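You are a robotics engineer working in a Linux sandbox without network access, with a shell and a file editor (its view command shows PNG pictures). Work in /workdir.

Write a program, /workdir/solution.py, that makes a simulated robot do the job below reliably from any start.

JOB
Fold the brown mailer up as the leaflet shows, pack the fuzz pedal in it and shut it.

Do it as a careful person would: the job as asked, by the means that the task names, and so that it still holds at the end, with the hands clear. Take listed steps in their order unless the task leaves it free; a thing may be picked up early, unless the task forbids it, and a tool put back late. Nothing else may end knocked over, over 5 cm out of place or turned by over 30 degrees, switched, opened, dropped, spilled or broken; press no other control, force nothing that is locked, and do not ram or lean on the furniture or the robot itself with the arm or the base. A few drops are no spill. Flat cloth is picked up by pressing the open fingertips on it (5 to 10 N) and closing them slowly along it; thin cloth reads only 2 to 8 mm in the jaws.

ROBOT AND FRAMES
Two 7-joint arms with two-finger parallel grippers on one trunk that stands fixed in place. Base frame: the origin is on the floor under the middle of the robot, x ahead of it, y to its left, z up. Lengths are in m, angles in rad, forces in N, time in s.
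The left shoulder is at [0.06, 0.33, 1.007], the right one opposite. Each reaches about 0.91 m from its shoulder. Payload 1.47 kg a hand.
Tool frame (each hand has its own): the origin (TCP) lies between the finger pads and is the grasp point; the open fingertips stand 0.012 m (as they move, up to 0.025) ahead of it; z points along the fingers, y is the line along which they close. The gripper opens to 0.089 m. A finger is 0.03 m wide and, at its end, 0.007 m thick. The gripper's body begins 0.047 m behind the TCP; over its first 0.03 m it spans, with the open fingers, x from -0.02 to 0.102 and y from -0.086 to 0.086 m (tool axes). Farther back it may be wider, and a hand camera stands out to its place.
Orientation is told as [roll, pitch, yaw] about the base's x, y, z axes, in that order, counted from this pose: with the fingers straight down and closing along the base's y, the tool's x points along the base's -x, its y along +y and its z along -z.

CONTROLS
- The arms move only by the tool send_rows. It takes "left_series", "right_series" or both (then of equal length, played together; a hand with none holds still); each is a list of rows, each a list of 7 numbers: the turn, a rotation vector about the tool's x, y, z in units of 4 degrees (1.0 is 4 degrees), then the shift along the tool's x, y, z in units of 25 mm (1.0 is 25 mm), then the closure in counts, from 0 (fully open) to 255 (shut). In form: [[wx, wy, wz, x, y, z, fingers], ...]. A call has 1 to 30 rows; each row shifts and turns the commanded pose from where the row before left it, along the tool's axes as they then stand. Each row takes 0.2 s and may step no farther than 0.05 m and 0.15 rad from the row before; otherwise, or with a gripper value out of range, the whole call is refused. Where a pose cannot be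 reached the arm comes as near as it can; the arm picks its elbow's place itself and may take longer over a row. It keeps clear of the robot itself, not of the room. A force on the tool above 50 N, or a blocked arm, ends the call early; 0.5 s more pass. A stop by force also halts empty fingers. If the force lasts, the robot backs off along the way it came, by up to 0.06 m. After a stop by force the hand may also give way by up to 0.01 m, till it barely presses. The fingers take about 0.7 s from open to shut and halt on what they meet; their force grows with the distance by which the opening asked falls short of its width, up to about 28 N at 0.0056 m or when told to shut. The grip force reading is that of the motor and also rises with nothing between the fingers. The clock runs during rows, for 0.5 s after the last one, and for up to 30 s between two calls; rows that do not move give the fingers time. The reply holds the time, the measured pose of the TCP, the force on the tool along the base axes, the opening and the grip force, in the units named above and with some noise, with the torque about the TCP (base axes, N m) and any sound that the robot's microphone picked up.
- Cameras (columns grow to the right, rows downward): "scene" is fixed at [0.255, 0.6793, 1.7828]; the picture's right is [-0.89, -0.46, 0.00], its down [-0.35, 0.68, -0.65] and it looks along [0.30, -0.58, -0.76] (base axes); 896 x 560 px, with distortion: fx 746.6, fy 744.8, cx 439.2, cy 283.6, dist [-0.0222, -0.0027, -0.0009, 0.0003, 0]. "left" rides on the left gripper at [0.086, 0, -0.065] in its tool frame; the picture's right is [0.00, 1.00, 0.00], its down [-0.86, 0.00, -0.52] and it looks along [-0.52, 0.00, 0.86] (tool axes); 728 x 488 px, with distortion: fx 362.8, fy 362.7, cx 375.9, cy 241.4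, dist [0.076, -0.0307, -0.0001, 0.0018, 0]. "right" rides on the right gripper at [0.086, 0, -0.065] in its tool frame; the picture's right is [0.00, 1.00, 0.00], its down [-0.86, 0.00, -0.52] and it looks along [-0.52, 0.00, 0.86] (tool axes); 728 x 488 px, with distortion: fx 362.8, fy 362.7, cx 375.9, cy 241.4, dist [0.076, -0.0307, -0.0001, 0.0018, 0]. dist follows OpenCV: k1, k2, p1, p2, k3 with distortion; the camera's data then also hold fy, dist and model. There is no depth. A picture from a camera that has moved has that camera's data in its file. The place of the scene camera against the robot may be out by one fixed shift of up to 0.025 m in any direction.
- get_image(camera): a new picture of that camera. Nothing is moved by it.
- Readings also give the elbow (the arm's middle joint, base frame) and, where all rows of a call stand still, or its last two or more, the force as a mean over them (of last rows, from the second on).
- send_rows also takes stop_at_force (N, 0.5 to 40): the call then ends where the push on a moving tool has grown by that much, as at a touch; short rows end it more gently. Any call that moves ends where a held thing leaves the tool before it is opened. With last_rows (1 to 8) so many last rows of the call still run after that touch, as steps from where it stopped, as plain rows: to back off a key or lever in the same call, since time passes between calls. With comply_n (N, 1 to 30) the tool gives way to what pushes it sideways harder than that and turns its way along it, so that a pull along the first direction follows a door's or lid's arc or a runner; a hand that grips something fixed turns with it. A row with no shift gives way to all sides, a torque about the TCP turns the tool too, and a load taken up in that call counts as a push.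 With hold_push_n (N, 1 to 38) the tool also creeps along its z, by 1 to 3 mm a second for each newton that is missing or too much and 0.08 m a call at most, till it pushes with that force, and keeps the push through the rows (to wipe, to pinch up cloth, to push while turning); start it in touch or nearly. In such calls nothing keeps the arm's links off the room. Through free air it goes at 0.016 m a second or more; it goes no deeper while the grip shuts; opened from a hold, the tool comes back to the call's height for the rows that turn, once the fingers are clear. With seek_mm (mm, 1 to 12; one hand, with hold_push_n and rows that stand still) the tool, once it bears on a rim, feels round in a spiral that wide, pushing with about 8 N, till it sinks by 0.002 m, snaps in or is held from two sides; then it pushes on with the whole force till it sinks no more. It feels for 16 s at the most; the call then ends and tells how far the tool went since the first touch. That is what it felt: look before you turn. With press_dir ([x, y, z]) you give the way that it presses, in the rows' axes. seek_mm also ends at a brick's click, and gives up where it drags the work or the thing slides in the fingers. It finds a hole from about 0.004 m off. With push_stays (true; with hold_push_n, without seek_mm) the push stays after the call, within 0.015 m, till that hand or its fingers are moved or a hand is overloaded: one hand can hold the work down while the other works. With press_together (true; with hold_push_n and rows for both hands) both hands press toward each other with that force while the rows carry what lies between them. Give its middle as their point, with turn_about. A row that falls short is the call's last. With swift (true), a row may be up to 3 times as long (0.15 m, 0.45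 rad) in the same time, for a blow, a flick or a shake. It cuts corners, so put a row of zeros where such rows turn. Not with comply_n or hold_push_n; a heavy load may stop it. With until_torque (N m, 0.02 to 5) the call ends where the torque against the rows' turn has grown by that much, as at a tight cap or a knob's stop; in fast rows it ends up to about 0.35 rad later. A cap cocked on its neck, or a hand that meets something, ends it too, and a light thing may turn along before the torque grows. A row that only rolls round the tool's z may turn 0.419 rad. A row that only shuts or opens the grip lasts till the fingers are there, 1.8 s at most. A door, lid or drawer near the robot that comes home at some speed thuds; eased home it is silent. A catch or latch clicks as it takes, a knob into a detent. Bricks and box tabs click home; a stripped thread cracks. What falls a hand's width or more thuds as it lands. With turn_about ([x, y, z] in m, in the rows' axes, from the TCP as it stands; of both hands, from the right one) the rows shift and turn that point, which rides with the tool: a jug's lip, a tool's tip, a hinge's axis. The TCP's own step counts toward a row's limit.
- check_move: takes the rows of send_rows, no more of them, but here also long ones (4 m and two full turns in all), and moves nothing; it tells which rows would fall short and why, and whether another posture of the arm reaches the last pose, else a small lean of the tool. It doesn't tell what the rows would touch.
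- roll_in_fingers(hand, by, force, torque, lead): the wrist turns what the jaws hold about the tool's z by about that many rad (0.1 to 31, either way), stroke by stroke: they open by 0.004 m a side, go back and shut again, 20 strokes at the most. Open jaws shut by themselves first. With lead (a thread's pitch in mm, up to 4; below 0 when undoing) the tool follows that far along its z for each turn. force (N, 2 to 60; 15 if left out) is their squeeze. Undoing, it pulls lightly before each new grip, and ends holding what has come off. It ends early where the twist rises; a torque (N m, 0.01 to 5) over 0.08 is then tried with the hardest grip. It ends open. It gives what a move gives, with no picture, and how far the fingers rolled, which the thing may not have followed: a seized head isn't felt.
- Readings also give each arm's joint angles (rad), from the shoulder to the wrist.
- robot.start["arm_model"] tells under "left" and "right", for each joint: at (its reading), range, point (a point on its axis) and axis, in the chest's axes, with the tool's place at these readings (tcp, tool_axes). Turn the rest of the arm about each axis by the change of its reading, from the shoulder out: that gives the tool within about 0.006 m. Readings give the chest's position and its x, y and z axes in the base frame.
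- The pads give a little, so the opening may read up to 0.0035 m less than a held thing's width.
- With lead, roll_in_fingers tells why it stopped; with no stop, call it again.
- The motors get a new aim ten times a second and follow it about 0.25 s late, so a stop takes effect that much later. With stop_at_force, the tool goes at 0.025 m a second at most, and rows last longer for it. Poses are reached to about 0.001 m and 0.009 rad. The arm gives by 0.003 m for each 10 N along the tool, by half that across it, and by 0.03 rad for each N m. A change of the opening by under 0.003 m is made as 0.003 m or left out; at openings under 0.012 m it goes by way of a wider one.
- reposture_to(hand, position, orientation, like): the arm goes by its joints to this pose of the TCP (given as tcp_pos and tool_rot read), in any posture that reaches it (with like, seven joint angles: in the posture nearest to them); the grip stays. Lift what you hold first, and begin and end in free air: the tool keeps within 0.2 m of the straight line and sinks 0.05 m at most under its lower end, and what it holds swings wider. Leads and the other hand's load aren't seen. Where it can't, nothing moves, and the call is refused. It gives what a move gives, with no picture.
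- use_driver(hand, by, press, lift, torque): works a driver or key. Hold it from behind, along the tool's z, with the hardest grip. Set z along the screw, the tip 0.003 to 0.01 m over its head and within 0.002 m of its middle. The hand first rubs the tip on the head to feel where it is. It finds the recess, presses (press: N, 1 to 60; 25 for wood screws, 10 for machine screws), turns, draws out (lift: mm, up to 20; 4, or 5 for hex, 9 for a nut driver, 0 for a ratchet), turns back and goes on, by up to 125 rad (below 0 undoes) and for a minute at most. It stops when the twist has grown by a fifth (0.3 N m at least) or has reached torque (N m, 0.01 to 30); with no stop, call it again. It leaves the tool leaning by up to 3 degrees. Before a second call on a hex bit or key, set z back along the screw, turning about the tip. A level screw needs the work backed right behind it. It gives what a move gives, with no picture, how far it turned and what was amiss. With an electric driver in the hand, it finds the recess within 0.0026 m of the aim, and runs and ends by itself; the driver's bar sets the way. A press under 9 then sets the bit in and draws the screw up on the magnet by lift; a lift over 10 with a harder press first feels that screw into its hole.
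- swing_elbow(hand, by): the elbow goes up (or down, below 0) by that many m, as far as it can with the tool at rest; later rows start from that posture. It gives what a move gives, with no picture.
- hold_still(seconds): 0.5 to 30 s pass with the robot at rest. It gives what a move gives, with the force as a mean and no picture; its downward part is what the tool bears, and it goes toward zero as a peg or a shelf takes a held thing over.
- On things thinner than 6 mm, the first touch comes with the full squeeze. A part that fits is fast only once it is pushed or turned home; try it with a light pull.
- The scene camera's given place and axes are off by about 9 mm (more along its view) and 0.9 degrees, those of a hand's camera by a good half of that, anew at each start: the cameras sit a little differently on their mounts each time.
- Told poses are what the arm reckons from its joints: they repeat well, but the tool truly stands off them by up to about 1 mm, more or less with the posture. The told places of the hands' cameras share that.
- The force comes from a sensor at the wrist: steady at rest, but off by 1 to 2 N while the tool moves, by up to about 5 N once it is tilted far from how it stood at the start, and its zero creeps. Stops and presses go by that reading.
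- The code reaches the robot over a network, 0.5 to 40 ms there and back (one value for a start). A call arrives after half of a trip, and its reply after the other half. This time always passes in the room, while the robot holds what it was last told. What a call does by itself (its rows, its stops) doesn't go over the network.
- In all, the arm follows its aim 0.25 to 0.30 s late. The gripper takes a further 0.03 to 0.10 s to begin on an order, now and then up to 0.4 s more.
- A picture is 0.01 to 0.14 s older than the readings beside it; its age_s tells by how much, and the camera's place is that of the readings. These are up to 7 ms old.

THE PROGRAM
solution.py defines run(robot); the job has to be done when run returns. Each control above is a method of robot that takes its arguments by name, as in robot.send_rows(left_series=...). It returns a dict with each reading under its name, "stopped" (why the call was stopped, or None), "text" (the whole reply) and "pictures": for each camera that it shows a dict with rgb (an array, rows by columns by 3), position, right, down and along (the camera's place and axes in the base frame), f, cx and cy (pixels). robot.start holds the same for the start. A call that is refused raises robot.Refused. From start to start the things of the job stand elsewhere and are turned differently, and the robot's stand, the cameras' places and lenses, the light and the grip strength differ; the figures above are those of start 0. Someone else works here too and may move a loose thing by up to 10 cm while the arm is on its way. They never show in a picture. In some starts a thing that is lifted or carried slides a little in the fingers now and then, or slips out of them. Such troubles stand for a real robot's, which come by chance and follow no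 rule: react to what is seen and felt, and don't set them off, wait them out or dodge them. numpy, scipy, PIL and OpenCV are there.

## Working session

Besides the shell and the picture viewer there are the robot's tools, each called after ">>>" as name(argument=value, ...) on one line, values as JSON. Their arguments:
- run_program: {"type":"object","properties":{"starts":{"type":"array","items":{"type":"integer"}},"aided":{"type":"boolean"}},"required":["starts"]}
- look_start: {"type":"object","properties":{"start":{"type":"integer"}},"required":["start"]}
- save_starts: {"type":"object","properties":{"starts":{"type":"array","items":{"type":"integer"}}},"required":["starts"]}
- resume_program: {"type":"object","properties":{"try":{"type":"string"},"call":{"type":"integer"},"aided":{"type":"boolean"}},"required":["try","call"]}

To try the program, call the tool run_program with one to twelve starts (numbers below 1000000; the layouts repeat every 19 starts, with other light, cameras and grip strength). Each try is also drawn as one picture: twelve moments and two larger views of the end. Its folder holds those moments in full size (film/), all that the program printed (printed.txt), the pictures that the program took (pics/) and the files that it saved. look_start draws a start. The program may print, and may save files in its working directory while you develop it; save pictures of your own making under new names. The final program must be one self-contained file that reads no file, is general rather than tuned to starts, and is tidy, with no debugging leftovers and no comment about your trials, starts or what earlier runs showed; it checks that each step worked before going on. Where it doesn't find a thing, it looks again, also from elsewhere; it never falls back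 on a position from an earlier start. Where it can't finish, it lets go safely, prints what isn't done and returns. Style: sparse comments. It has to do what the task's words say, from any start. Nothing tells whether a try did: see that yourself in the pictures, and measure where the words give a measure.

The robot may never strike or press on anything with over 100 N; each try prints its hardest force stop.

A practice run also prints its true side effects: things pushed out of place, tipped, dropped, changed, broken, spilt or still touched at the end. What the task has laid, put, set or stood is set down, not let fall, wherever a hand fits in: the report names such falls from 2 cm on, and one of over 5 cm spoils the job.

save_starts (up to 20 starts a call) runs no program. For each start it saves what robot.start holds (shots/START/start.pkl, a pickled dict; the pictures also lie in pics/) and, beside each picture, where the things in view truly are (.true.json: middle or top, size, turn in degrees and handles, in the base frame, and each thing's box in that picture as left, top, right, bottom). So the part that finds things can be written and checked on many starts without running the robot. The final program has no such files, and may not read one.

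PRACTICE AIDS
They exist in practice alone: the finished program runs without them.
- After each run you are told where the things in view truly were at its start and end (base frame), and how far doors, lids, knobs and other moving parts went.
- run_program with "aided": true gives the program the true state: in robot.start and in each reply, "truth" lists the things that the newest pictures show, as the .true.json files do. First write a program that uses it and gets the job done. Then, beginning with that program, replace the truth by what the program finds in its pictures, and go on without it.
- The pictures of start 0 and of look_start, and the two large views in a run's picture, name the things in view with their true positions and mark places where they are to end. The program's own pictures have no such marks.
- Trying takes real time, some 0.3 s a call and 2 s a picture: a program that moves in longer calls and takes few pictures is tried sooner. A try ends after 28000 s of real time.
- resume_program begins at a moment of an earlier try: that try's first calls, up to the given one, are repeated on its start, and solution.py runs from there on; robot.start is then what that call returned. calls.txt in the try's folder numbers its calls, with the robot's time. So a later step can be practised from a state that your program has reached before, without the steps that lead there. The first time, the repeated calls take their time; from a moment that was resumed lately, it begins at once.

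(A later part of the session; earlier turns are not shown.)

```bash
cd /workdir; cat src/b_see.py src/c_eyes.py
```

```text
def both_sides(half):
    return half + [(-u, v) for u, v in half[::-1]]


def slab(outline, height):
    """Lower and upper rim of a flat piece, with a point every few mm."""
    corners = np.array(outline, float)
    rim = np.vstack([np.linspace(a, b, int(norm(b - a) / 5) + 1, endpoint=False)
                     for a, b in zip(corners, np.roll(corners, -1, 0))])
    return np.array([np.c_[rim, np.full(len(rim), z)] for z in (0, height)])


def blank_panels():
    """For each panel: the one it hangs on, its crease (point, direction) and its shape on the flat blank, in mm.
    The first axis runs to the right, the second toward the lid."""
    panels = {
        'floor': (None, (0, 0), X, both_sides([(75.5, -44), (75.5, 44)])),
        'front': ('floor', (0, -44), -X, both_sides([(4, -89.8), (8.7, -93.5), (10.7, -99.7), (73.3, -99.7), (73.3, -44)])),
        'back': ('floor', (0, 44), X, both_sides([(73.3, 44), (73.3, 99)])),
        'lid': ('back', (0, 99), X, both_sides([(66, 99), (66, 184)])),
        'tuck': ('lid', (0, 184), X, both_sides([(60.7, 184), (60.7, 212), (58.5, 220.5), (53, 227.6), (46, 231.7), (38, 233.3)]))}
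    ear = [(72.3, 47.5), (113.1, 47.5), (113.1, 81.4), (87, 97), (72.3, 97.8)]
    right = {
        'outer wall': ('floor', 75.5, [(75.5, -46.1), (131, -46.1), (131, 46.1), (75.5, 46.1)]),
        'wall top': ('outer wall', 131, [(131, -44), (137.2, -44), (137.2, 44), (131, 44)]),
        'inner wall': ('wall top', 137.2, [(137.2, -41.7), (191.4, -39.1), (191.4, -10), (194, -8), (194, 8),
                                           (191.4, 10), (191.4, 39.1), (137.2, 41.7)]),
        'front ear': ('front', 72.3, [(u, -v) for u, v in ear]),
        'back ear': ('back', 72.3, ear),
        'wing': ('lid', 64.5, [(64.5, 101), (76, 103.9), (87, 109.8), (97, 118.3), (105, 128.4), (111.3, 139),
                               (111.3, 162), (64.5, 178.7)])}
    for side in HAND:
        for name, (parent, crease, outline) in right.items():
            panels[name, side] = ((parent, side) if parent in right else parent, (side * crease, 0), -side * Y,
                                  [(side * u, v) for u, v in outline])
    return {name: (parent, vec(*point, 1.5), axis, slab(outline, 3)) for name, (parent, point, axis, outline) in panels.items()}


PANELS = blank_panels()
CREASES = list(PANELS)[1:]
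PEDAL = slab(both_sides([(43, -21.5), (45, -19.5), (45, 19.5), (43, 21.5)]), 21).reshape(-1, 3)
PEDAL_ON_ITS_SIDE = PEDAL * (1, 21 / 43, 43 / 21)
CARD_TONE = 0.76


def frame_of(state):
    return Frame((state['x'], state['y'], state['z']), turn(Z, state['yaw']))


def mailer_shape(state):
    frames, shape = {None: frame_of(state)}, []
    for name, (parent, point, axis, rims) in PANELS.items():
        frames[name] = frames[parent].moved((0, 0, 0), turn(axis, state.get(name, 0)), point)
        shape.append(frames[name].at(rims))
    return shape


def sample(image, at, outside=0):
    at = np.clip(at, -9, 9999).astype(np.float32)
    return cv2.remap(image, at[..., 0], at[..., 1], cv2.INTER_LINEAR, borderValue=outside)


class Shot:
    """A picture of a hand's camera, with white as 1. The errors of the camera's mount are part of a state."""

    def __init__(self, side, picture, white):
        self.side, self.picture = side, picture
        rgb = np.float32(picture['rgb'] / white)
        fine = cv2.GaussianBlur(rgb, (0, 0), 0.6)
        self.red, self.rest = fine[..., 0], fine[..., 1:].mean(2)
        self.rgb = cv2.GaussianBlur(rgb, (0, 0), 1.0) + 0.01
        r, g, b = np.moveaxis(self.rgb, 2, 0)
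        self.tone = (g + b) / (2 * r)
        self.orange = np.float32((g < 0.76 * r) & (r - g > 1.3 * (g - b)) & (r - g < 3.2 * (g - b)) & (r > 0.25))
        self.blue = np.float32((b > 1.3 * r) & (b > 1.08 * g) & (b > 0.25))
        self.brown = np.float32((g > 0.76 * r) & (self.tone < CARD_TONE + 0.05) & (g > b) & (r > 0.15))
        self.votes = self.brown - ((self.tone > 0.94) & (b > 0.3))

    def camera(self, state):
        error = np.array([state[self.side, i] for i in range(6)])
        R = np.column_stack([self.picture[name] for name in ('right', 'down', 'along')])
        return self.picture['position'] + R @ error[:3], R @ spin(error[3:])

    def project(self, points, state):
        picture, (position, R) = self.picture, self.camera(state)
        x, y, z = np.moveaxis((points - position) @ R, -1, 0)
        x, y = (np.clip(a / np.maximum(z, 0.01), -1.4, 1.4) for a in (x, y))
        k1, k2, p1, p2, k3 = picture['dist']
        r2 = np.minimum(x * x + y * y, 2)
        scale = 1 + r2 * (k1 + r2 * (k2 + r2 * k3))
        u, v = x * scale + 2 * p1 * x * y + p2 * (r2 + 2 * x * x), y * scale + p1 * (r2 + 2 * y * y) + 2 * p2 * x * y
        return np.stack([picture['f'] * u + picture['cx'], picture['fy'] * v + picture['cy']], -1)

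    def cover(self, shape, state):
        mask = np.zeros(self.red.shape, np.uint8)
        for rims in shape:
            low, high = self.project(rims, state)
            for t in np.linspace(0, 1, int(np.clip(np.abs(high - low).max(), 2, 40))):
                cv2.fillPoly(mask, [np.int32(8 * (low + t * (high - low)))], 1, shift=3)
        return mask

    def conflict(self, shape, state):
        """How much mat shows inside the shape, and how much card just outside it."""
        mask = self.cover(shape, state)
        inner, near, far = cv2.erode(mask, np.ones((5, 5))), *(cv2.dilate(mask, np.ones((n, n))) for n in (7, 27))
        return ((self.blue * inner).sum() + (self.brown * (far - near)).sum()) / ((far - near).sum() + 1)

    def edges(self, shape, state, reach):
        """Points of the shape's outline, their outward directions, and how far out the picture has that edge."""
        mask = self.cover(shape, state)
        own = (mask > 0) & (np.abs(self.tone - CARD_TONE) < 0.12)
        if own.sum() < 200:
            return np.zeros((3, 0), int), np.zeros((0, 2)), np.zeros(0)
        level, contrast = np.median(self.red[own]), self.rest - np.median(self.tone[own]) * self.red
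        starts = np.cumsum([0] + [rims.shape[1] for rims in shape])
        first = np.arange(starts[-1])
        second = first + 1
        second[starts[1:] - 1] = starts[:-1]
        at = self.project(np.concatenate(shape, 1), state)
        along = (at[:, second] - at[:, first]).mean(0)
        long = np.linalg.norm(along, axis=1) > 1.2
        first, second, along = (np.concatenate([a[long], b[long]]) for a, b in ((first, first), (second, second), (along, -along)))
        out = along[:, ::-1] * (1, -1) / np.linalg.norm(along, axis=1)[:, None]
        rim = ((at[1, first] - at[0, first]) * out).sum(1) > 0
        points = np.array([rim, first, second])
        middle = (at[points[0], first] + at[points[0], second]) / 2
        free = sample(mask, middle[:, None] + out[:, None] * vec(2, 3.5, 5)[:, None], 1).max(1) == 0
        points, out, middle = points[:, free], out[free], middle[free]
        if not free.any():
            return points, out, np.zeros(0)
        steps = np.arange(-reach - 2.5, reach + 2.6, 0.5)
        line = sample(contrast, middle[:, None] + out[:, None] * steps[:, None], np.nan)
        line = np.lib.stride_tricks.sliding_window_view(line, 11, axis=1)
        inner, outer = line[..., 0], line[..., -1]
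        good = (outer > 0.12 * level) & (np.abs(inner) < 0.35 * outer)
        score = np.where(good, (line[..., 6] - line[..., 4]) / (1 + (steps[5:-5] / reach) ** 2), 0)
        best = score.argmax(1)
        line = line[np.arange(len(best)), best]
        share = (line - line[:, :1]) / np.maximum(line[:, -1:] - line[:, :1], 1e-3)
        offset = steps[5:-5][best] + 2.75 - 0.5 * share.sum(1)
        return points, out, np.where(score.max(1) > 0.02 * level, offset, np.nan)


def fit(shots, state, spread):
    """Fits the mailer's outline to the pictures by the values named in spread. Also gives the share of it that then agrees."""
    state, names, sigma = dict(state), list(spread), np.array(list(spread.values()), float)
    prior = np.array([state[name] for name in names])

    def across(state):
        points, parts = np.concatenate(mailer_shape(state), 1), []
        for shot, ((rim, first, second), out, _) in zip(shots, found):
            parts.append((shot.project((points[rim, first] + points[rim, second]) / 2, state) * out).sum(1))
        return np.concatenate(parts)[seen]

    for reach in (16, 10, 6, 4, 3, 3):
        shape = mailer_shape(state)
        found = [shot.edges(shape, state, reach) for shot in shots]
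        offset = np.concatenate([edge[2] for edge in found])
        seen = np.isfinite(offset)
        now, offset = across(state), offset[seen]
        J = np.column_stack([(across({**state, name: state[name] + 0.01 * s}) - now) * 100 for name, s in zip(names, sigma)])
        drift, step = (np.array([state[name] for name in names]) - prior) / sigma, np.zeros(len(names))
        for _ in range(6):
            weight = 0.4 / (1 + ((offset - J @ step) / (reach / 4)) ** 2) ** 2
            step = np.linalg.solve(J.T * weight @ J + np.eye(len(names)), J.T * weight @ offset - drift)
        state.update(zip(names, prior + (drift + step) * sigma))
    return state, (np.abs(offset - J @ step) < 1.2).sum() / (len(seen) + 30)


MOUNTS = {(side, i): 0.005 if i < 3 else 0.01 for side in HAND for i in range(6)}
PLACE = {'x': 0.01, 'y': 0.01, 'yaw': 3}


class Eyes:
    """Keeps what is known of the mailer (its place and the angles of its creases), the pedal and the table."""

    def __init__(self, robot):
        self.robot, self.white, self.calibrated, self.locked = robot, {}, False, set()
        # The table's height starts as a guess: it is fitted to the pictures and then felt.
        self.state = {'x': 0.55, 'y': 0.05, 'z': 0.73, 'yaw': 0, **dict.fromkeys([*CREASES, *MOUNTS], 0)}
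        self.pedal = self.mat = self.edge = None

    def lock(self, creases):
        """These creases can't move any more."""
        self.state.update(creases)
        self.locked.update(creases)

    def shoot(self, side):
        picture = self.robot.get_image(camera=HAND[side])['pictures'][HAND[side]]
        if side not in self.white:
            rgb = cv2.GaussianBlur(np.float32(picture['rgb']), (0, 0), 1.0)
            self.white[side] = np.median(rgb[rgb.min(2) >= np.percentile(rgb.min(2), 93)], 0)
        return Shot(side, picture, self.white[side])

    def from_above(self, shots, name, grid):
        return np.array([sample(getattr(shot, name), shot.project(grid, self.state)) for shot in shots])

    def search(self, shots, radius):
        """The likeliest places of the mailer, folded as it is, within this radius of where it was."""
        shape = mailer_shape({**self.state, 'x': 0, 'y': 0, 'yaw': 0})
        points = np.concatenate([0.8 * rims[1] + 0.2 * rims[1].mean(0) for rims in shape])[::8]
        votes = [cv2.GaussianBlur(shot.votes, (0, 0), 3) for shot in shots]

        def ranked(x, y, yaws, radius, step):
            steps = np.arange(-radius, radius + step / 2, step)
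            spots, rows = plane(x + steps, y + steps, 0).reshape(-1, 3), []
            for yaw in yaws:
                cloud = spots[:, None] + points @ turn(Z, yaw).T
                score = sum(sample(v, shot.project(cloud, self.state)).sum(1) for shot, v in zip(shots, votes))
                rows.append((score.max(), *spots[score.argmax(), :2], yaw))
            return sorted(rows, reverse=True)

        rough = ranked(self.state['x'], self.state['y'], range(0, 360, 10), radius, 0.02)[:6]
        fine = [ranked(x, y, yaw + np.arange(-6, 7, 3), 0.02, 0.005)[0] for _, x, y, yaw in rough]
        return [{**self.state, 'x': x, 'y': y, 'yaw': wrap(yaw)} for _, x, y, yaw in fine]

    def settle(self, shots, state, doubt, spread):
        """Fits the mailer from this state on, trying all angles for the creases in doubt. Gives quality and state."""
        def score(name, angle):
            shape = mailer_shape({**state, name: angle})
            return sum((shot.cover(shape, state) * shot.votes).sum() for shot in shots) - 10 * abs(angle - state[name])

        spread = {**PLACE, **spread, **dict.fromkeys(doubt, 6)}
        state, agree = fit(shots, state, spread)
        for name in 2 * list(doubt):
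            angle = max(range(-60 if name == 'lid' else 0, 97, 6), key=lambda a: score(name, a))
            if score(name, angle) > score(name, state[name]) + 150:
                state, agree = fit(shots, {**state, name: angle}, spread)
        conflict = np.mean([shot.conflict(mailer_shape(state), state) for shot in shots])
        return agree * max(0, 1 - 4 * conflict), state

    def find_mailer(self, shots, doubt=(), radius=0.14):
        """Updates the state. Creases in doubt come with another angle to try. Returns whether the pictures agree."""
        doubt = {name: angle for name, angle in dict(doubt).items() if name not in self.locked}
        spread = {name: 3 if self.state[name] else 0.5 for name in CREASES if name not in self.locked}
        if not self.calibrated:
            self.state.update(dict.fromkeys(MOUNTS, 0))
            spread.update(MOUNTS, z=0.0002 if self.mat else 0.02)
        fits = [self.settle(shots, self.state, doubt, spread)] if self.mat else []
        if doubt and fits[0][0] < 0.6:
            quality, state = self.settle(shots, {**self.state, **doubt}, doubt, spread)
            fits.append((quality - 0.06, state))
        if max((quality for quality, _ in fits), default=0) < 0.35:
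            fits += [self.settle(shots, state, doubt, spread) for state in self.search(shots, radius)]
        quality, state = max(fits, key=lambda f: f[0])
        if quality > 0.2:
            self.state.update({name: value for name, value in state.items() if self.state[name] or name not in CREASES or name in doubt})
        return quality > 0.2

    def calibrate(self, shots):
        """Finds the errors of the cameras' mounts from views of the blank from several sides."""
        state, agree = fit(shots, self.state, {**PLACE, **MOUNTS})
        self.calibrated = max(shot.conflict(mailer_shape(state), state) for shot in shots) < 0.06 and agree > 0.4
        if self.calibrated:
            self.state.update(state)
            self.find_edge(shots)

    def find_mat(self, shots):
        xs, ys = (self.state[name] + np.arange(-0.6, 0.6, 0.002) for name in 'xy')
        grid = plane(xs, ys, self.state['z'])
        blue = cv2.morphologyEx(np.uint8(self.from_above(shots, 'blue', grid).max(0) > 0.5), cv2.MORPH_OPEN, np.ones((5, 5)))
        both = blue.copy()
        for rims in mailer_shape(self.state):
            cv2.fillPoly(both, [np.int32((rims[0, :, 1::-1] - (ys[0], xs[0])) / 0.002)], 1)
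        labels = cv2.connectedComponents(cv2.dilate(both, np.ones((5, 5))))[1]
        spots = grid[(labels == labels[300, 300]) & (blue > 0), :2]
        if len(spots) > 10000:
            self.mat = np.percentile(spots, [0.1, 99.9], axis=0).tolist()
        return self.mat and self.find_edge(shots)

    def find_edge(self, shots):
        """The table's near edge is where the pale strip in front of the mat ends."""
        (front, right), (_, left) = self.mat
        xs = front + 0.01 - np.arange(0, 0.1, 0.0005)
        rgb = self.from_above(shots, 'rgb', plane(xs, np.arange(right, left, 0.004), self.state['z'] - 0.002))
        seen = (rgb.max(3) > 0).sum((0, 2))
        pale = ((rgb.min(3) > 0.55) & (rgb.min(3) > 0.88 * rgb.max(3))).sum((0, 2)) / (seen + 10)
        end = np.argmax((pale < pale[:60].max() / 2) & (np.arange(len(xs)) > pale[:60].argmax()))
        if pale[:60].max() > 0.1 and end and seen[end:end + 6].min() > 20:
            self.edge = float(xs[end])
        return self.edge

    def find_pedal(self, shots):
        """Fits the pedal's body to the extents of an orange blob. Returns whether it was seen."""
        (front, right), (back, left) = self.mat
        table = self.state['z']
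        grid = plane(np.arange(front - 0.08, back + 0.12, 0.0015), np.arange(right - 0.08, left + 0.08, 0.0015), table + 0.02)
        around = np.array([(cos(a), sin(a), 0) for a in range(0, 360, 10)]).T

        def misfit(place, body, eye, extents):
            rays = Frame((*place[:2], table), turn(Z, place[2])).at(body) - eye
            return 1000 * (((eye + rays * (table + 0.02 - eye[2]) / rays[:, 2:]) @ around).max(0) - extents)

        fits = []
        for shot, orange in zip(shots, self.from_above(shots, 'orange', grid)):
            mask = cv2.morphologyEx(np.uint8(orange > 0.5), cv2.MORPH_OPEN, np.ones((3, 3)))
            count, labels = cv2.connectedComponents(cv2.morphologyEx(mask, cv2.MORPH_CLOSE, np.ones((5, 5))))
            for label in np.flatnonzero(np.bincount(labels.ravel(), minlength=count) > 500)[1:]:
                blob, eye = grid[labels == label], shot.camera(self.state)[0]
                (x, y), (a, b), yaw = cv2.minAreaRect(np.float32(blob[:, :2]))
                for body, handicap in ((PEDAL, 0), (PEDAL_ON_ITS_SIDE, 1)):
                    found = least_squares(misfit, (x, y, yaw + 90 * (b > a)), x_scale=(0.001, 0.001, 1), loss='soft_l1',
                                          args=(body, eye, (blob @ around).max(0)))
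                    fits.append((np.abs(found.fun).mean() + handicap, *found.x))
        error, x, y, yaw = min(fits, default=[np.inf] * 4)
        if error < 4:
            self.pedal = Frame((x, y, table), turn(Z, yaw))
        return error < 4
```

```bash
cd /workdir; sed -n 1,370p src/d_job.py
```

```text
FINGER = np.array([(x, s * np.interp(d, [0, 2, 9, 12], [4.5, 6, 6, 12]), -d)
                   for d in range(46) for x in (-15, 15) for s in (-1, 1)])


def behind(hinge, out, up, length, angle, R, lap):
    """Place of the shut fingertips where they bear on the back of a flap that stands at this angle."""
    along, back = out * cos(angle) + up * sin(angle), out * sin(angle) - up * cos(angle)
    z, finger = R[:, 2], FINGER @ R.T
    if z @ back > 0:
        away = unit(np.cross(np.cross(along, back), z))
        away *= np.sign(away @ (back + along))
        return hinge + length * along + lap * z + 1.5 * back - away * (finger[FINGER[:, 2] == -round(lap)] @ away).min()
    over = finger @ along <= lap
    return hinge + (length - lap) * along + back * (1.5 - (finger[over] @ back).min())


def upward(angle):
    """Direction of the lid, or of its tuck flap, at this angle forward from upright."""
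    return vec(0, -sin(angle), cos(angle))


LID_HINGE = vec(0, 44, 56.5)
GRIP_SLIDING, GRIP_TURNING = 0.83, 0.52


class Work:
    """The looks and moves that the steps of the job share."""

    def __init__(self, robot):
        self.bot, self.eyes = Bot(robot), Eyes(robot)
        self.troubles = Trouble, robot.Refused
        self.fold = self.eyes.state
        self.pinned = self.holder = self.carrier = None
        self.held, self.wall = None, 0

    @property
    def box(self):
        return frame_of(self.eyes.state)

    def place(self, x, y, yaw=-90):
        return Frame((x, y, self.box.origin[2]), turn(Z, yaw))

    @property
    def middle(self):
        return (self.eyes.mat[0][1] + self.eyes.mat[1][1]) / 2

    @property
    def edge_place(self):
        """Where the front wall overhangs the table, so that a finger gets under it."""
        x = np.clip(0.42, self.eyes.edge + 0.055, self.eyes.edge + 0.076)
        return self.place(x, np.clip(0.02, self.middle - 0.09, self.middle + 0.015))

    @property
    def inner_place(self):
        return self.place(max(0.44, self.eyes.edge + 0.1), np.clip(0.02, self.middle - 0.05, self.middle + 0.015))

    def home(self, side, turned=180):
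        self.bot.stand(side, (0.43, -0.36 * side, 1.05), turned)

    def shot(self, side, pose, *then):
        """A picture from this pose, in a list that is empty if the hand can't get there."""
        return [self.eyes.shoot(side)] if self.bot.approach(side, pose, then=then, rest=2) else []

    def survey(self):
        eyes = self.eyes
        for x, y in ((0.38, 0.08), (0.42, 0.2), (0.42, -0.05), (0.48, 0.08)):
            for side in (LEFT, RIGHT) if y > 0 else (RIGHT, LEFT):
                self.bot.stand(side, (x, y - 0.16 * side, 1.15), 0)
                self.bot.grip(side, OPEN)
            shots = [eyes.shoot(side) for side in HAND]
            if eyes.find_mailer(shots, radius=0.3) and eyes.find_mat(shots) and eyes.find_pedal(shots):
                return
        raise Trouble("the mailer, the pedal or the table's edge is not to be seen")

    def overlook(self, side):
        """Looks at the flat blank from high up, and at the pedal if that is in view."""
        R, shots = upright(self.bot.aim[side][1]), []
        for shift in (0, 0.08, -0.08):
            centre = self.box.at((0, 30, 0)) + shift * Y
            pose = vec(min(centre[0], 0.5), centre[1], centre[2] + 0.32) + 0.07 * R[:, 0], R, OPEN
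            shots += self.shot(side, self.bot.above(side, pose))
            if shots and self.eyes.find_mailer(shots):
                self.eyes.find_pedal(shots)
                return
        raise Trouble('the blank is not to be seen')

    def see(self, side, doubt=None):
        """Looks at the mailer from two places, and from higher up if those don't do."""
        if upright(self.bot.aim[side][1])[:, 0] @ self.box.R[:, 1] < -0.9:
            camera, tips = -Y, [(50, 0, 235), (150, -10, 235), (130, -20, 310), (40, 10, 310)]
        else:
            camera, tips = side * X, [(70, 70, 235), (90, -40, 235), (110, -20, 310), (90, 80, 310)]
        poses = [self.box.tool((u * side, v, z), lean(0, 0, camera), 70) for u, v, z in tips]
        shots, found = [], False
        for pose in poses:
            shots += self.shot(side, pose, poses[1], self.parked(side, pose[1]))
            found = len(shots) > 1 and self.eyes.find_mailer(shots, doubt or {})
            if found:
                break
        self.bot.move(side, self.parked(side, *self.bot.aim[side][1:]))
        if not found:
            raise Trouble('the mailer is not to be seen')
        return shots

    def parked(self, side, R, width=0):
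        return self.box.at((200 * side, 10, 195)), upright(R), width

    def reach(self, side, pose, back=50, via=(), then=()):
        self.bot.travel(side, self.parked(side, *pose[1:]), *via, backed(pose, back),
                        then=[pose, *then, self.parked(side, *[pose, *then][-1][1:])])
        if back and self.bot.move(side, pose, speed=0.025, touch=8):
            raise Trouble(f'something is in the way of the {HAND[side]} hand')

    def withdraw(self, side, back=50, via=()):
        pose = backed(self.bot.aim[side], back)
        self.bot.move(side, pose, speed=0.1)
        self.bot.move(side, *via, self.parked(side, pose[1], pose[2]))

    def press(self, side, u, v, R, deep=8):
        z = 3 - (FINGER @ R.T)[:, 2].min()
        self.bot.move(side, self.box.tool((u, v, z + 12), R), speed=0.1)
        self.bot.move(side, self.box.tool((u, v, z - deep), R), speed=0.04, rest=2)

    def let_up(self, side):
        self.bot.move(side, raised(self.bot.aim[side], 25), speed=0.06)
        self.withdraw(side, 70)

    def pin(self, side, u, v, R):
        """The hand presses the blank on the table there."""
        if self.pinned != (side, u, v):
            self.release()
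            self.reach(side, self.box.tool((u, v, 60), R), back=0, then=[self.box.tool((u, v, 0), R)])
            self.pinned = side, u, v
            self.press(side, u, v, R)

    def wall_pose(self, side, width=0, box=None):
        tip = vec(30 * side, -44 - 28 * cos(self.wall), 1.5 + 28 * sin(self.wall))
        return (box or self.held).tool(tip, turn(X, 90 - self.wall) @ lean(25 * side, 0, side * X), width)

    def hold(self, side):
        """The hand on this side takes the box by its front wall, and draws it to its place on the mat."""
        if self.holder:
            self.release()
        self.see(side)
        self.held, self.wall = self.box, self.fold['front']
        self.reach(side, self.wall_pose(side, 34), back=70, then=[self.wall_pose(side, box=self.inner_place)])
        self.bot.move(side, self.wall_pose(side), speed=0.02, rest=4)
        if not 0.8 < self.bot.width(side) < 5:
            raise Trouble('the front wall is not in the fingers')
        self.release()
        self.holder, goal = side, self.inner_place
        if norm(goal.origin - self.held.origin) > 0.012 or abs(wrap(goal.yaw - self.held.yaw)) > 4:
            self.held = goal
            self.bot.move(side, self.wall_pose(side), speed=0.06, rate=0.3)
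            self.fold.update(x=goal.origin[0], y=goal.origin[1], yaw=goal.yaw)

    def begin(self, side):
        """The other hand holds the box, and this one has a look at it."""
        if self.holder != -side:
            self.hold(-side)
            self.see(side)

    def release(self):
        pinned, holder, self.pinned, self.holder = self.pinned, self.holder, None, None
        if pinned:
            self.let_up(pinned[0])
        if holder:
            self.bot.grip(holder, 24)
            self.withdraw(holder, 70)

    def let_go(self):
        """Gets both hands free and clear, whatever they were doing."""
        for side in sorted(HAND, key=lambda s: s == (self.holder or self.pinned and self.pinned[0])):
            try:
                self.bot.aim[side] = (*self.bot.pose(side)[:2], self.bot.aim[side][2])
                if side == self.carrier and self.bot.width(side) > 15:
                    self.bot.move(side, raised(self.bot.aim[side], -100), speed=0.02, touch=3)
                if 0.8 < self.bot.width(side) < 48:
                    self.bot.grip(side, self.bot.width(side) + 12)
                if self.box.local(self.bot.tip(side))[2] < 160:
                    self.withdraw(side, 70)
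                self.home(side)
            except self.troubles as trouble:
                print('While letting go:', trouble)
        self.pinned = self.holder = self.carrier = None


class Pedal(Work):
    """Picks the pedal up and sets it down."""

    def in_box(self, point):
        return self.fold['front'] > 80 and (np.abs(self.box.local(point)[:2]) < (70, 44)).all()

    def seek_pedal(self, side):
        (front, _), (back, _) = self.eyes.mat
        self.home(side, 0)
        for y in (self.eyes.pedal.origin[1], self.middle - 0.1, self.middle + 0.1):
            if self.eyes.find_pedal(self.shot(side, (vec(0.65 * front + 0.35 * back, y, 1.1), DOWN, OPEN))):
                return
        raise Trouble('the pedal is not to be seen')

    def grasp(self, side, pedal, pitch, roll=0, width=43):
        """The hand on the pedal, its camera at the far end, leaning toward the shoulder by these angles."""
        out = pedal.origin - (0.06, -0.33 * side, 0)
        if pedal.R[:, 0] @ turn(Z, -20 * side * (not pitch)) @ out < 0:
            pedal = pedal.moved((0, 0, 0), turn(Z, 180))
        R = turn(X, np.copysign(roll, out @ pedal.R[:, 1])) @ lean(-pitch, 0, X)
        return pedal.tool((0, 0, max(9, 2 + 15 * sin(pitch) + (width / 2 + 4) * sin(roll))), R, width)

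    def pick(self, side, onward):
        """Lifts the pedal, as upright as the hand can reach it and the poses onward. Gives the hand's pitch and roll."""
        bot = self.bot
        for _ in range(5):
            pedal = self.eyes.pedal
            width = 56 if self.in_box(pedal.origin) else 76
            for pitch, roll in ((0, 0), (14, 0), (28, 0), (0, 10), (20, 10), (32, 12), (0, 18), (20, 18), (32, 18)):
                grasp = self.grasp(side, pedal, pitch, roll, width)
                if bot.approach(side, backed(grasp, 170), backed(grasp, 110), then=[grasp, *onward(pitch, roll)], rest=2):
                    break
            else:
                raise Trouble('the pedal is out of reach')
            if not self.eyes.find_pedal([self.eyes.shoot(side)]):
                self.seek_pedal(side)
            elif norm(self.eyes.pedal.origin - pedal.origin) < 0.015 and abs(wrap(2 * (self.eyes.pedal.yaw - pedal.yaw))) < 16:
                break
            else:
                bot.move(side, backed(grasp, 170))
        else:
            raise Trouble("the pedal doesn't stay in its place")
        seen = self.grasp(side, self.eyes.pedal, pitch, roll, width)
        grasp = seen if seen[1][:, 0] @ grasp[1][:, 0] > 0 else (seen[0], *grasp[1:])
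        bot.move(side, backed(grasp, 35), speed=0.08)
        if bot.move(side, grasp, speed=0.025, touch=5):
            raise Trouble('a finger has landed on something beside the pedal')
        narrow = raised(grasp, -(width - 46) / 2 * sin(roll))[0] - grasp[1][:, 2] * (ahead(46) - ahead(width)) / 1000
        bot.move(side, (narrow, grasp[1], 46), speed=0.01, rest=1)
        self.carrier = side
        bot.grip(side, 0)
        self.carry(side, raised(bot.aim[side], 15), speed=0.04)
        return pitch, roll

    def carry(self, side, *way, **how):
        touched = self.bot.move(side, *[(p, R, 0) for p, R, _ in way], carrying=True, **{'speed': 0.1, **how})
        if not 16 < self.bot.width(side) < 47:
            raise Trouble('the pedal is not in the fingers')
        return touched

    def set_down(self, side, pose):
        self.carry(side, raised(pose, 12), speed=0.06)
        self.carry(side, raised(pose, -8), speed=0.01, touch=3)
        self.bot.grip(side, self.bot.width(side) + 10)
        self.carrier = None
        self.bot.move(side, backed(self.bot.aim[side], 110), speed=0.08, rest=2)

    def move_pedal(self, side, spot, pitch):
        pose = self.grasp(side, spot, pitch)
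        self.carry(side, raised(pose, 15))
        self.set_down(side, pose)
        self.eyes.pedal = spot
        self.eyes.find_pedal([self.eyes.shoot(side)])
        self.bot.move(side, backed(self.bot.aim[side], 70))


class Job(Pedal):
    def route(self):
        """The places through which the blank is slid. Wide turns are made at the middle of the mat's front."""
        box, goal = self.box, self.edge_place
        angle = wrap(goal.yaw - box.yaw)
        if abs(angle) < 40:
            return [goal]
        yaws = box.yaw + np.linspace(0, angle - np.copysign(15, angle), int(abs(angle) / 60) + 2)
        stops = [self.place(self.eyes.edge + 0.125, self.middle + 0.03, yaw).moved((0, -31, 0)) for yaw in yaws]
        return stops[norm(stops[0].origin - box.origin) < 0.045:] + [goal]

    def room(self):
        """Tells for a place of the pedal how many mm it has to spare beside the blank's way and the hands."""
        blank = np.concatenate([t * rims[0] + (1 - t) * rims[0].mean(0) for *_, rims in PANELS.values() for t in (1, 0.5)])
        stops = [self.box, *self.route()]
        taken = [a.toward(b, t).at(1.05 * blank) for a, b in zip(stops, stops[1:]) for t in np.linspace(0.2, 1, 9)]
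        for u, v in ((330, 100), (150, 140)):
            taken.append(self.inner_place.at(plane(np.arange(-u, u + 1, 10), np.arange(-100, v + 1, 10), 0).reshape(-1, 3)))
        now, later = cKDTree(self.box.at(blank)), cKDTree(np.concatenate(taken))

        def spare(pedal):
            rim = pedal.at(PEDAL[:len(PEDAL) // 2:2])
            return min(1000 * now.query(rim)[0].min() - 5, 1000 * later.query(rim)[0].min() - 12)
        return spare

    def clear_way(self, spare):
        (_, right), (back, left) = self.eyes.mat
        side = RIGHT if self.eyes.pedal.origin[1] < self.middle + 0.05 else LEFT

        def merit(spot):
            out = (spot.origin - (0.06, -0.33 * side, 0))[:2]
            return np.interp(spare(spot), [-200, 6, 25], [-800, 6, 25]) - 1000 * max(0, norm(out - 0.1 * spot.R[:2, 0]) - 0.68) - 100 * max(0.66, norm(out))

        spots = [self.place(x, y, yaw) for x in np.arange(back - 0.04, back - 0.2, -0.015)
                 for y in np.arange(right + 0.03, left - 0.025, 0.015) for yaw in (-60, -30, 0, 30, 60)]
        spot = max(spots, key=merit)
        self.home(-side)
        self.home(side)
        pitch, _ = self.pick(side, lambda pitch, _: [backed(self.grasp(side, spot, pitch), mm) for mm in (0, 180)])
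        self.move_pedal(side, spot, pitch)
        self.overlook(side)

    def slide(self, goal):
        """One stroke with the open fingertips. They slip on the card, so they go farther than it is to go.
        It only turns with them while it slides, so a short stroke is drawn out by small circles."""
        bot, box = self.bot, self.box
        shift, angle = box.local(goal.origin) * (1, 1, 0), wrap(goal.yaw - box.yaw)
        part = min(1, 150 / (norm(shift) + 1), 66 / (abs(angle) + 0.1))
        shift, angle = shift * part, angle * part
        spot = vec(0, 25, 0) - 0.3 * shift * (1, 0.8, 0)
        spot[1] = max(spot[1], 10)
        shift = shift + turn(Z, angle) @ spot - spot
        side = LEFT if box.at(spot + shift / 2)[1] > 0.02 else RIGHT
        table = self.place(*box.at(spot)[:2])
        end, twist = table.local(box.at(spot + shift / GRIP_SLIDING)), angle / GRIP_TURNING
        circles = max(0, round(abs(twist) / 30 - norm(end) / 100 + 0.3))

        def pose(t, z):
            circling = turn(Z, np.sign(twist) * 360 * circles * t) @ X * 15 * (circles and 0 < t < 1)
            return table.tool(end * t + circling + z * Z, turn(Z, twist * (t - 0.5)) @ lean(0, 0, Y), OPEN)

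        if abs(bot.aim[-side][0][1]) < 0.33:
            self.home(-side)
        bot.travel(side, pose(0, 150), pose(0, 18), then=[pose(0.5, 0), pose(1, 0)])
        touched = bot.move(side, pose(0, -12), speed=0.01, touch=4)
        card = table.local(bot.tip(side))[2]
        if not touched or card > 14:
            raise Trouble('the fingertips have not met the blank')
        self.eyes.state['z'] += (card - 3) / 1000
        bot.move(side, pose(0, card - 4.5), speed=0.02, rest=1)
        bot.move(side, *[pose(t, card - 4.5) for t in np.linspace(0, 1, 8 * circles + 3)[1:]], speed=0.08, rest=1)
        bot.move(side, pose(1, card + 12), speed=0.04)
        bot.move(side, pose(1, 150))
        self.overlook(side)

    def in_place(self, slack=1):
        miss, angle = self.edge_place.local(self.box.origin), wrap(self.edge_place.yaw - self.box.yaw)
        return abs(miss[0]) < 15 * slack and abs(miss[1]) < 5 * slack and abs(angle) < 4 * slack

    def square_up(self, slack):
        moves = 0
        for _ in range(14):
            spare = self.room()
            if spare(self.eyes.pedal) < -10 * moves and not self.in_place(2):
                self.clear_way(spare)
                moves += 1
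            elif self.in_place(slack):
                return
            else:
                self.slide(self.route()[0])
        raise Trouble("the blank won't come to the table's edge")

    def lay_out(self):
        """Slides the blank to the table's edge, lid away from the robot, and gauges the cameras on it."""
        self.survey()
        self.square_up(3)
        if not self.eyes.calibrated:
            shots = []
            for side in HAND:
                self.home(-side)
                self.home(side, 90)
                for camera in (-side * X, Y, side * X):
                    shots += self.shot(side, self.box.tool(vec(0, 30, 255) + 50 * camera, lean(0, 0, camera), OPEN))
            self.eyes.calibrate(shots)
            self.eyes.find_pedal(shots)
```

```bash
cd /workdir; sed -n 371,730p src/d_job.py
```

```text
        if not self.eyes.calibrated:
            raise Trouble("the cameras' views of the blank don't agree")
        self.square_up(1)
        self.home(LEFT)
        self.home(RIGHT, 270)

    def crease_back(self, side):
        """The front is lifted from the table's edge while the back wall is held down, so the lid ends raised."""
        if not self.in_place(1.4):
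            self.lay_out()
        self.pin(-side, -30, 78, lean(-35, 18, Y))
        self.see(side)
        if not self.in_place(1.4):
            raise Trouble('the blank has been moved')
        bot, box, R, pressing = self.bot, self.box, lean(0, -self.slant, X), lean(20, 0, X)

        def pose(a):
            return box.tool(behind(vec(0, 44, 1.5), -Y, Z, 143.5, a, R, 16), R)

        up = [pose(a) for a in range(0, 91, 5)]
        over = [box.tool((0, -115, 90), lean(0, -20, X)), box.tool((20, -100, 150), lean(10, -5, X)), box.tool((70, -10, 150), pressing)]
        self.reach(side, pose(-3), back=45, via=[box.tool((20, -70, 130), lean(0, -10, X))], then=up + over)
        bot.move(side, *up, speed=0.1, rest=2)
        bot.move(side, *map(pose, range(85, 29, -5)), speed=0.15)
        bot.move(side, *over)
        self.release()
        bot.move(side, box.tool((45, 18, 60), pressing))
        self.press(side, 45, 18, pressing, deep=4)
        self.pin(-side, -45, 20, lean(-40, 0, -Y))
        self.let_up(side)

    @property
    def slant(self):
        """How far the hand that gets under the front wall may lean back and stay clear of the robot's body."""
        return np.interp(self.box.origin[0], [0.365, 0.39], [22, 30])

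    def fold_front(self, side):
        self.pin(-side, -45, 20, lean(-40, 0, -Y))
        bot, box, start = self.bot, self.box, round(self.fold['front'])

        def pose(a):
            R = lean(np.interp(a, [80, 110], [0, 10]), np.interp(a, [0, 20, 80, 110], [-self.slant, -30, -30, -25]), X)
            return box.tool(behind(vec(15, -44, 1.5), -Y, Z, 55.5, a, R, 14), R)

        up = [pose(a) for a in [*range(start - 5, 146, 5), 150]]
        self.reach(side, pose(start - 10), back=45, via=[box.tool((35, -70, 130), lean(0, -10, X))], then=up)
        bot.move(side, *up, speed=0.06, rest=2)
        bot.move(side, *map(pose, range(145, 59, -10)), speed=0.1)
        self.withdraw(side, 20, via=[box.tool((40, -80, 130), lean(10, -10, X))])

    def fold_back(self, side):
        self.pin(-side, -120 * side, -5, lean(-40 * side, 0, -Y))
        self.see(side)
        bot, box, R, start = self.bot, self.box, lean(30 * side, 0, side * X), round(self.fold['back'])

        def pose(a):
            return box.tool(behind(vec(0, 44, 1.5), Y, Z, 186, a, R, 22), R)

        first, up = pose(start - 6), [pose(a) for a in [*range(start, 146, 5), 148]]
        clear = first[0] + 0.01 * box.R[:, 1], *first[1:]
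        self.reach(side, first, back=0, via=[backed(clear, 60), clear], then=up)
        bot.move(side, *up, speed=0.1, rest=2)
        bot.move(side, *map(pose, range(140, 59, -10)), speed=0.15)
        self.withdraw(side, 60)

    def fold_ears(self, side):
        self.begin(side)
        box, R = self.box, lean(52 * side, 0, -Y)
        for end, wall in ((-1, 'front'), (1, 'back')):
            hinge, out, inward = vec(72 * side, end * (44 + 15 * cos(self.fold[wall])), 15), side * X, -end * Y

            def pose(a):
                along, back = out * cos(a) + inward * sin(a), out * sin(a) - inward * cos(a)
                radius = np.interp(a, [30, 80], [34, 27])
                return box.tool(hinge + radius * along + back * (1.5 - (FINGER[:48] @ R.T @ back).min()), R)

            push = [pose(a) for a in range(-15, 151, 5)]
            self.reach(side, pose(-20), then=push)
            self.bot.move(side, *push, speed=0.06, rest=2)
            self.bot.move(side, *map(pose, range(150, 69, -10)), speed=0.1)
            self.withdraw(side, 60)

    def roll_over(self, side):
        """The holding hand tilts the box, a finger gets under the side flap and rolls it over the ears."""
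        self.begin(side)
        bot, box, rolled = self.bot, self.box, self.fold['outer wall', -side] > 60
        far = 77 if rolled else 194
        lifted = self.held.moved((0, 0, 2), turn(Y, -side * np.degrees(np.arcsin(50 / (far + 194)))), (-side * far, 0, 0))

        def pose(a):
            R = lean(side * np.interp(a, [40, 90], [35, 20]), 0, -Y)
            return box.tool(behind(vec(75.5 * side, 0, 1.5), side * X, Z, 119, a, R, np.interp(a, [20, 60], [28, 20])), R)

        def jaws(u, z, width):
            return box.tool(((u + width / 2) * side, -3, z), lean(0, -12, -Y), width)

        self.reach(side, box.tool((222 * side, 0, 14), lean(35 * side, 0, -Y)),
                   then=[pose(20), pose(60), pose(95), jaws(45, 88, 0), jaws(72, 10, 0), jaws(60, 72, 0), self.on_wall(side, 50)])
        bot.move(-side, self.wall_pose(-side, box=lifted), speed=0.05, rest=2)
        bot.move(side, pose(20), speed=0.08)
        bot.move(-side, self.wall_pose(-side), speed=0.04, rest=1)
        bot.move(side, *map(pose, range(25, 61, 5)), speed=0.08)
        self.wall = self.fold['front'] = 90
        bot.move(-side, self.wall_pose(-side), speed=0.03, rate=0.3)
        bot.move(side, *map(pose, range(65, 96, 5)), speed=0.08, rest=1)
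        bot.move(side, box.tool((62 * side, -3, 100), lean(15 * side, -12, -Y)), jaws(45, 88, 0), speed=0.05)
        bot.move(side, *[jaws(45, 88, w) for w in range(5, 51, 5)], rest=2)
        bot.move(side, jaws(38, 72, 50), jaws(38, 57, 50), jaws(40, 45, 50), jaws(42, 35, 48), speed=0.03, rest=1)
        bot.move(side, jaws(48, 24, 38), jaws(56, 17, 26), speed=0.012)
        for z in (14, 10, 10):
            bot.move(side, jaws(62, z, 16), jaws(72.5, z, 0), speed=0.012, rest=4)
            width = bot.width(side)
            bot.move(side, jaws(59, z, 25), rest=3)
            if width < 11.5:
                break
        bot.move(side, jaws(60, 72, 25), speed=0.1)
        if not 7 < width < 11.5:
            raise Trouble(f'the {HAND[side]} wall is not rolled over')
        for z in (56, 53, 50, 47):
            bot.move(side, self.on_wall(side, 72), speed=0.1, rest=3)
            bot.move(side, self.on_wall(side, z), speed=0.02, rest=2)
            if bot.clicks > rolled:
                return self.withdraw(side, 40)
        raise Trouble("the wall's tab has not clicked into its slot")

    def roll(self, side):
        if self.fold['outer wall', side] < 25:
            self.roll_over(side)
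        elif self.fold['outer wall', side] < 80:
            raise Trouble(f'the {HAND[side]} wall has sprung back half rolled')
        self.eyes.lock({**self.rolled(side), 'front': 90})
        self.see(side)

    def on_wall(self, side, z):
        return self.box.tool((72 * side, 0, z), lean(15 * side, -5, -Y))

    def seat(self, side):
        """Presses a rolled wall fully home. That has to wait till the back wall's ears are under its top."""
        self.begin(side)
        self.reach(side, self.on_wall(side, 90), back=0, then=[self.on_wall(side, 50)])
        self.bot.move(side, self.on_wall(side, 64), speed=0.1)
        self.bot.move(side, self.on_wall(side, 51), speed=0.02, rest=2)
        self.withdraw(side, 60)

    def rolled(self, side):
        return {('outer wall', side): 90, ('wall top', side): 86, ('inner wall', side): 93}

    def square_back(self, side):
        """A finger comes in from the side, under the lid's wing, and pushes the back wall upright, where its ears hold it."""
        self.begin(side)
        box, R, start = self.box, lean(68 * side, 0, Z), round(min(self.fold['back'], 80))

        def pose(a):
            gap = 1.5 - (FINGER @ R.T @ vec(0, sin(a), -cos(a))).min()
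            return box.tool((58 * side, 44 + (gap + 26.5 * cos(a)) / sin(a), 28), R)

        push = [pose(a) for a in [*range(start - 5, 96, 5), 98]]
        self.reach(side, pose(start - 10), back=80, via=[box.tool((220 * side, 90, 120), R)], then=push)
        self.bot.move(side, *push, speed=0.02, rest=2)
        self.bot.move(side, pose(start - 5), speed=0.04)
        self.withdraw(side, 100)

    def open_lid(self, side):
        self.begin(side)
        box = self.box

        def pose(a):
            R = lean(20 * side, np.interp(a, [0, 60], [-15, -5]), -Y)
            length = np.interp(a, [20, 60], [131, 105])
            return box.tool(behind(LID_HINGE + 25 * side * X, -Y, Z, length, 90 + a, R, 20), R)

        push = [pose(a) for a in range(-20, 91, 5)]
        self.reach(side, pose(-25), back=30, then=push)
        self.bot.move(side, *push, speed=0.08, rest=2)
        self.bot.move(side, *map(pose, range(90, 29, -10)), speed=0.1)
        self.withdraw(side, 60)

    def fold_tuck(self, side):
        self.begin(side)
        bot, box, lid, start = self.bot, self.box, self.fold['lid'], round(self.fold['tuck'])

        def pose(a, width=0):
            along = upward(lid + a)
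            return box.tool(LID_HINGE + 85 * upward(lid) + 27 * along + 44 * side * X, axes(-side * X, -along), width)

        self.reach(side, pose(start, 44), back=60, then=[pose(55), pose(105)])
        bot.move(side, pose(start), speed=0.02, rest=4)
        bot.move(side, *map(pose, range(start + 5, 103, 5)), pose(105), rate=0.5, rest=2)
        bot.move(side, *map(pose, range(95, 54, -10)))
        bot.grip(side, 24)
        self.withdraw(side, 70)

    def fold_wing(self, side):
        """A fingertip pushes the wing up, then the jaws press it flat against the lid."""
        self.begin(side)
        bot, box, lid, out = self.bot, self.box, self.fold['lid'], side * X

        def place(give):
            along, inward = upward(lid + give), upward(lid + give + 90)
            return LID_HINGE + 64.5 * out + 36 * along, inward, axes(-sin(80) * out - cos(80) * along, along)

        def push(a):
            hinge, inward, R = place(np.interp(a, [0, 20, 50, 85], [0, 24, 24, 12]))
            back = out * sin(a) - inward * cos(a)
            edge = hinge + 28 * (out * cos(a) + inward * sin(a))
            return box.tool(edge + back * (1.5 - (FINGER[:48] @ R.T @ back).min()), R)

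        def jaws(a, width=None):
            hinge, inward, R = place(np.interp(a, [85, 120], [12, 0]))
            front = 28 * sin(a) - 1.5 * cos(a)
            width = front + np.interp(a, [120, 150], [22, 1.5]) if width is None else width
            return box.tool(hinge + (28 * cos(a) + 1.5 * sin(a) + 2) * out + (front - width / 2) * inward, R, width)

        self.reach(side, push(-25), back=40, then=[push(20), push(85), jaws(120), jaws(170)])
        bot.move(side, *map(push, range(-20, 86, 5)), speed=0.06)
        bot.move(side, *[jaws(85, w) for w in range(0, 50, 5)], jaws(85), rest=2)
        bot.move(side, *map(jaws, range(90, 171, 5)), speed=0.02, rest=2)
        bot.move(side, (*jaws(176)[:2], 0), speed=0.02, rest=4)
        bot.move(side, *map(jaws, range(160, 74, -10)), speed=0.04)
        self.withdraw(side, 50)

    def pedal_inside(self):
        offset, angle = self.box.local(self.eyes.pedal.origin), wrap(2 * (self.eyes.pedal.yaw - self.box.yaw)) / 2
        return abs(offset[0]) < 12 and abs(offset[1]) + abs(angle) * 0.8 < 16

    def pack(self):
        """A pedal that the hand can only take at a slant is first set down beside the box."""
        self.release()
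        side = RIGHT if self.box.local(self.eyes.pedal.origin)[0] > -60 else LEFT

        def over(z, u=0, v=-2):
            return self.box.tool((u * side, v, z), lean(0, 0, side * X), 43)

        def way_in():
            return [over(28, 160, -14), over(85, 160, -14), over(85, 0, -14), over(85)]

        def beside(u, v, slanted):
            return self.box.moved((u * side, v, 0), turn(Z, (110 if slanted else 30) * side))

        def to_box(pitch, roll):
            pedal, slanted = self.eyes.pedal, pitch or roll
            u, v, _ = self.box.local(pedal.origin)
            if self.in_box(pedal.origin):
                places = [(pedal, 76), (Frame(self.box.at((165 * side, -14, 0)), pedal.R), 76)]
            else:
                places = [(beside(max(u * side, 172), v, slanted), 18), (beside(165, 10, slanted), 18)]
            return [raised(self.grasp(side, place, pitch), height) for place, height in places] + way_in() * (not slanted)

        self.home(-side)
        self.home(side)
        for _ in range(3):
            pitch, roll = self.pick(side, to_box)
            self.carry(side, *to_box(pitch, roll)[:3])
            if not pitch and not roll:
                break
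            self.move_pedal(side, beside(155, 10, True), pitch)
        else:
            raise Trouble("the pedal can't be taken from above")
        self.see(-side)
        self.carry(side, *way_in(), rest=2)
        if self.carry(side, over(24), speed=0.025, touch=5):
            self.carry(side, *way_in()[::-1])
            raise Trouble("the pedal won't go into the box")
        self.set_down(side, over(12))
        self.bot.move(side, self.parked(side, *self.bot.aim[side][1:]))
        if not self.eyes.find_pedal(self.see(side)) or not self.pedal_inside():
            raise Trouble("the pedal doesn't lie in the middle of the box")

    def shut(self, side):
        """The rear finger brings the lid down, while the front one keeps the tuck flap bent in."""
        self.release()
        self.see(side)
        bot, hold = self.bot, lean(-14, 0, -X)
        self.reach(LEFT, self.box.tool((-82, -2, 75), hold, 56), then=[self.box.tool((-82, -2, 48), hold, 56)])
        bot.move(LEFT, self.box.tool((-82, -2, 48), hold, 56), speed=0.02, rest=2)
        box, start = self.box, min(round(self.fold['lid']), 45)

        def jaws(rear, across, width):
            R = turn(across, -12) @ axes(np.cross(X, across), X)
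            return box.tool(rear + across * width / 2 + 25 * X - 15 * R[:, 0], R, width)

        def pushing(lid, tilt, width):
            across = upward(90 + tilt)
            if lid < 10:
                return jaws(LID_HINGE + 85 * upward(lid) + 11 * upward(180 + tilt) - 1.5 * across, across, width)
            outer = upward(lid - 90)
            rear = LID_HINGE + np.interp(lid, [10, 45], [74, 63]) * upward(lid) + 1.5 * outer
            return jaws(rear + outer * max(0, 6 * across @ outer), across, width)

        def tucking(lid, tuck, radius):
            rear = LID_HINGE + 63 * upward(lid) + 1.5 * upward(lid - 90)
            front = LID_HINGE + 85 * upward(lid) + radius * upward(lid + tuck) + 1.5 * upward(lid + tuck - 90)
            return jaws(rear, unit(front - rear), norm(front - rear))

        self.reach(side, pushing(start - 10, 0, np.interp(start, [0, 35], [62, 86])), back=70,
                   then=[pushing(45, 0, 80), tucking(47, 30, 58), tucking(47, 116, 28), tucking(67, 116, 21), pushing(96, 0, 44)])
        bot.move(side, *[pushing(a, 0, np.interp(a, [0, 35], [62, 80])) for a in range(start, 46, 5)], speed=0.08)
        bot.move(side, tucking(47, 30, 60), tucking(47, 25, 50), speed=0.03, rest=2)
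        bot.move(side, tucking(47, 30, 40), speed=0.02, rest=2)
        bot.move(side, *[tucking(47, a, np.interp(a, [60, 116], [38, 28])) for a in range(48, 117, 4)], speed=0.02, rest=3)
        bot.move(side, *[tucking(a, 116, np.interp(a, [47, 67], [28, 21])) for a in range(49, 68, 2)], speed=0.02, rest=1)
        bot.move(side, pushing(68, 20, 44), speed=0.02, rest=2)
        bot.move(side, *[pushing(a, np.interp(a, [68, 85], [20, 0]), 44) for a in range(70, 97, 2)], speed=0.02, rest=3)
        bot.move(side, raised(bot.aim[side], 25), speed=0.02)
        self.withdraw(side, 50)
        self.let_up(LEFT)

    def attempt(self, what, step, side=None, changes=()):
        """Runs a step till it ends without trouble. The creases that it changes are looked at before it starts anew."""
        for again in range(3):
            try:
                if again and self.eyes.calibrated:
                    self.see(side or LEFT, {name: self.fold[name] for name in ('front', 'back', 'lid')} | dict(changes))
                return step(side) if side else step()
            except self.troubles as trouble:
                print(f'Could not yet {what}: {trouble}')
                self.let_go()
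        raise Trouble(f'could not {what}')

    def crease(self, what, step, side, expected, slack):
        """Runs a folding step till the pictures show its creases at their expected angles, less the slack."""
        def done():
            return all((self.fold[name] - angle) * np.sign(angle) > -slack for name, angle in expected.items())

        def checked(side):
            for _ in range(2):
                if not done():
                    before = {name: self.fold[name] for name in expected}
                    step(side)
                    self.fold.update(expected)
                    self.see(side, before)
            if not done():
                raise Trouble("the crease doesn't hold")

        self.attempt(what, checked, side, expected)

    def fold_up(self):
        self.crease('raise the lid', self.crease_back, RIGHT, {'back': 37}, 15)
        self.crease('fold up the front wall', self.fold_front, RIGHT, {'front': 74}, 12)
        near = LEFT if self.box.origin[1] > -0.02 else RIGHT
        self.crease('fold up the back wall', self.fold_back, near, {'back': 69}, 11)
        for side in (-near, near):
            ears = {('front ear', side): 76, ('back ear', side): 76}
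            self.crease(f'fold in the {HAND[side]} ears', self.fold_ears, side, ears, 18)
        for side in (near, -near):
            self.attempt(f'roll over the {HAND[side]} wall', self.roll, side, self.rolled(side))
        self.crease('square the back wall', self.square_back, -near, {'back': 90}, 7)
        self.eyes.lock({'back': 89.5})
        self.crease('bend back the lid', self.open_lid, -near, {'lid': -43}, 8)
        for side in (-near, near):
            self.attempt(f'press the {HAND[side]} wall home', self.seat, side)
            if side == near:
                self.crease('fold the tuck flap', self.fold_tuck, side, {'tuck': 53}, 13)
            self.crease(f'fold the {HAND[side]} wing of the lid', self.fold_wing, side, {('wing', side): 95}, 10)

    def work(self):
        self.attempt("slide the blank to the table's edge", self.lay_out)
        self.fold_up()
        self.attempt('pack the pedal', self.pack)
        self.crease('shut the lid', self.shut, RIGHT, {'lid': 91, 'tuck': 90}, 6)
```

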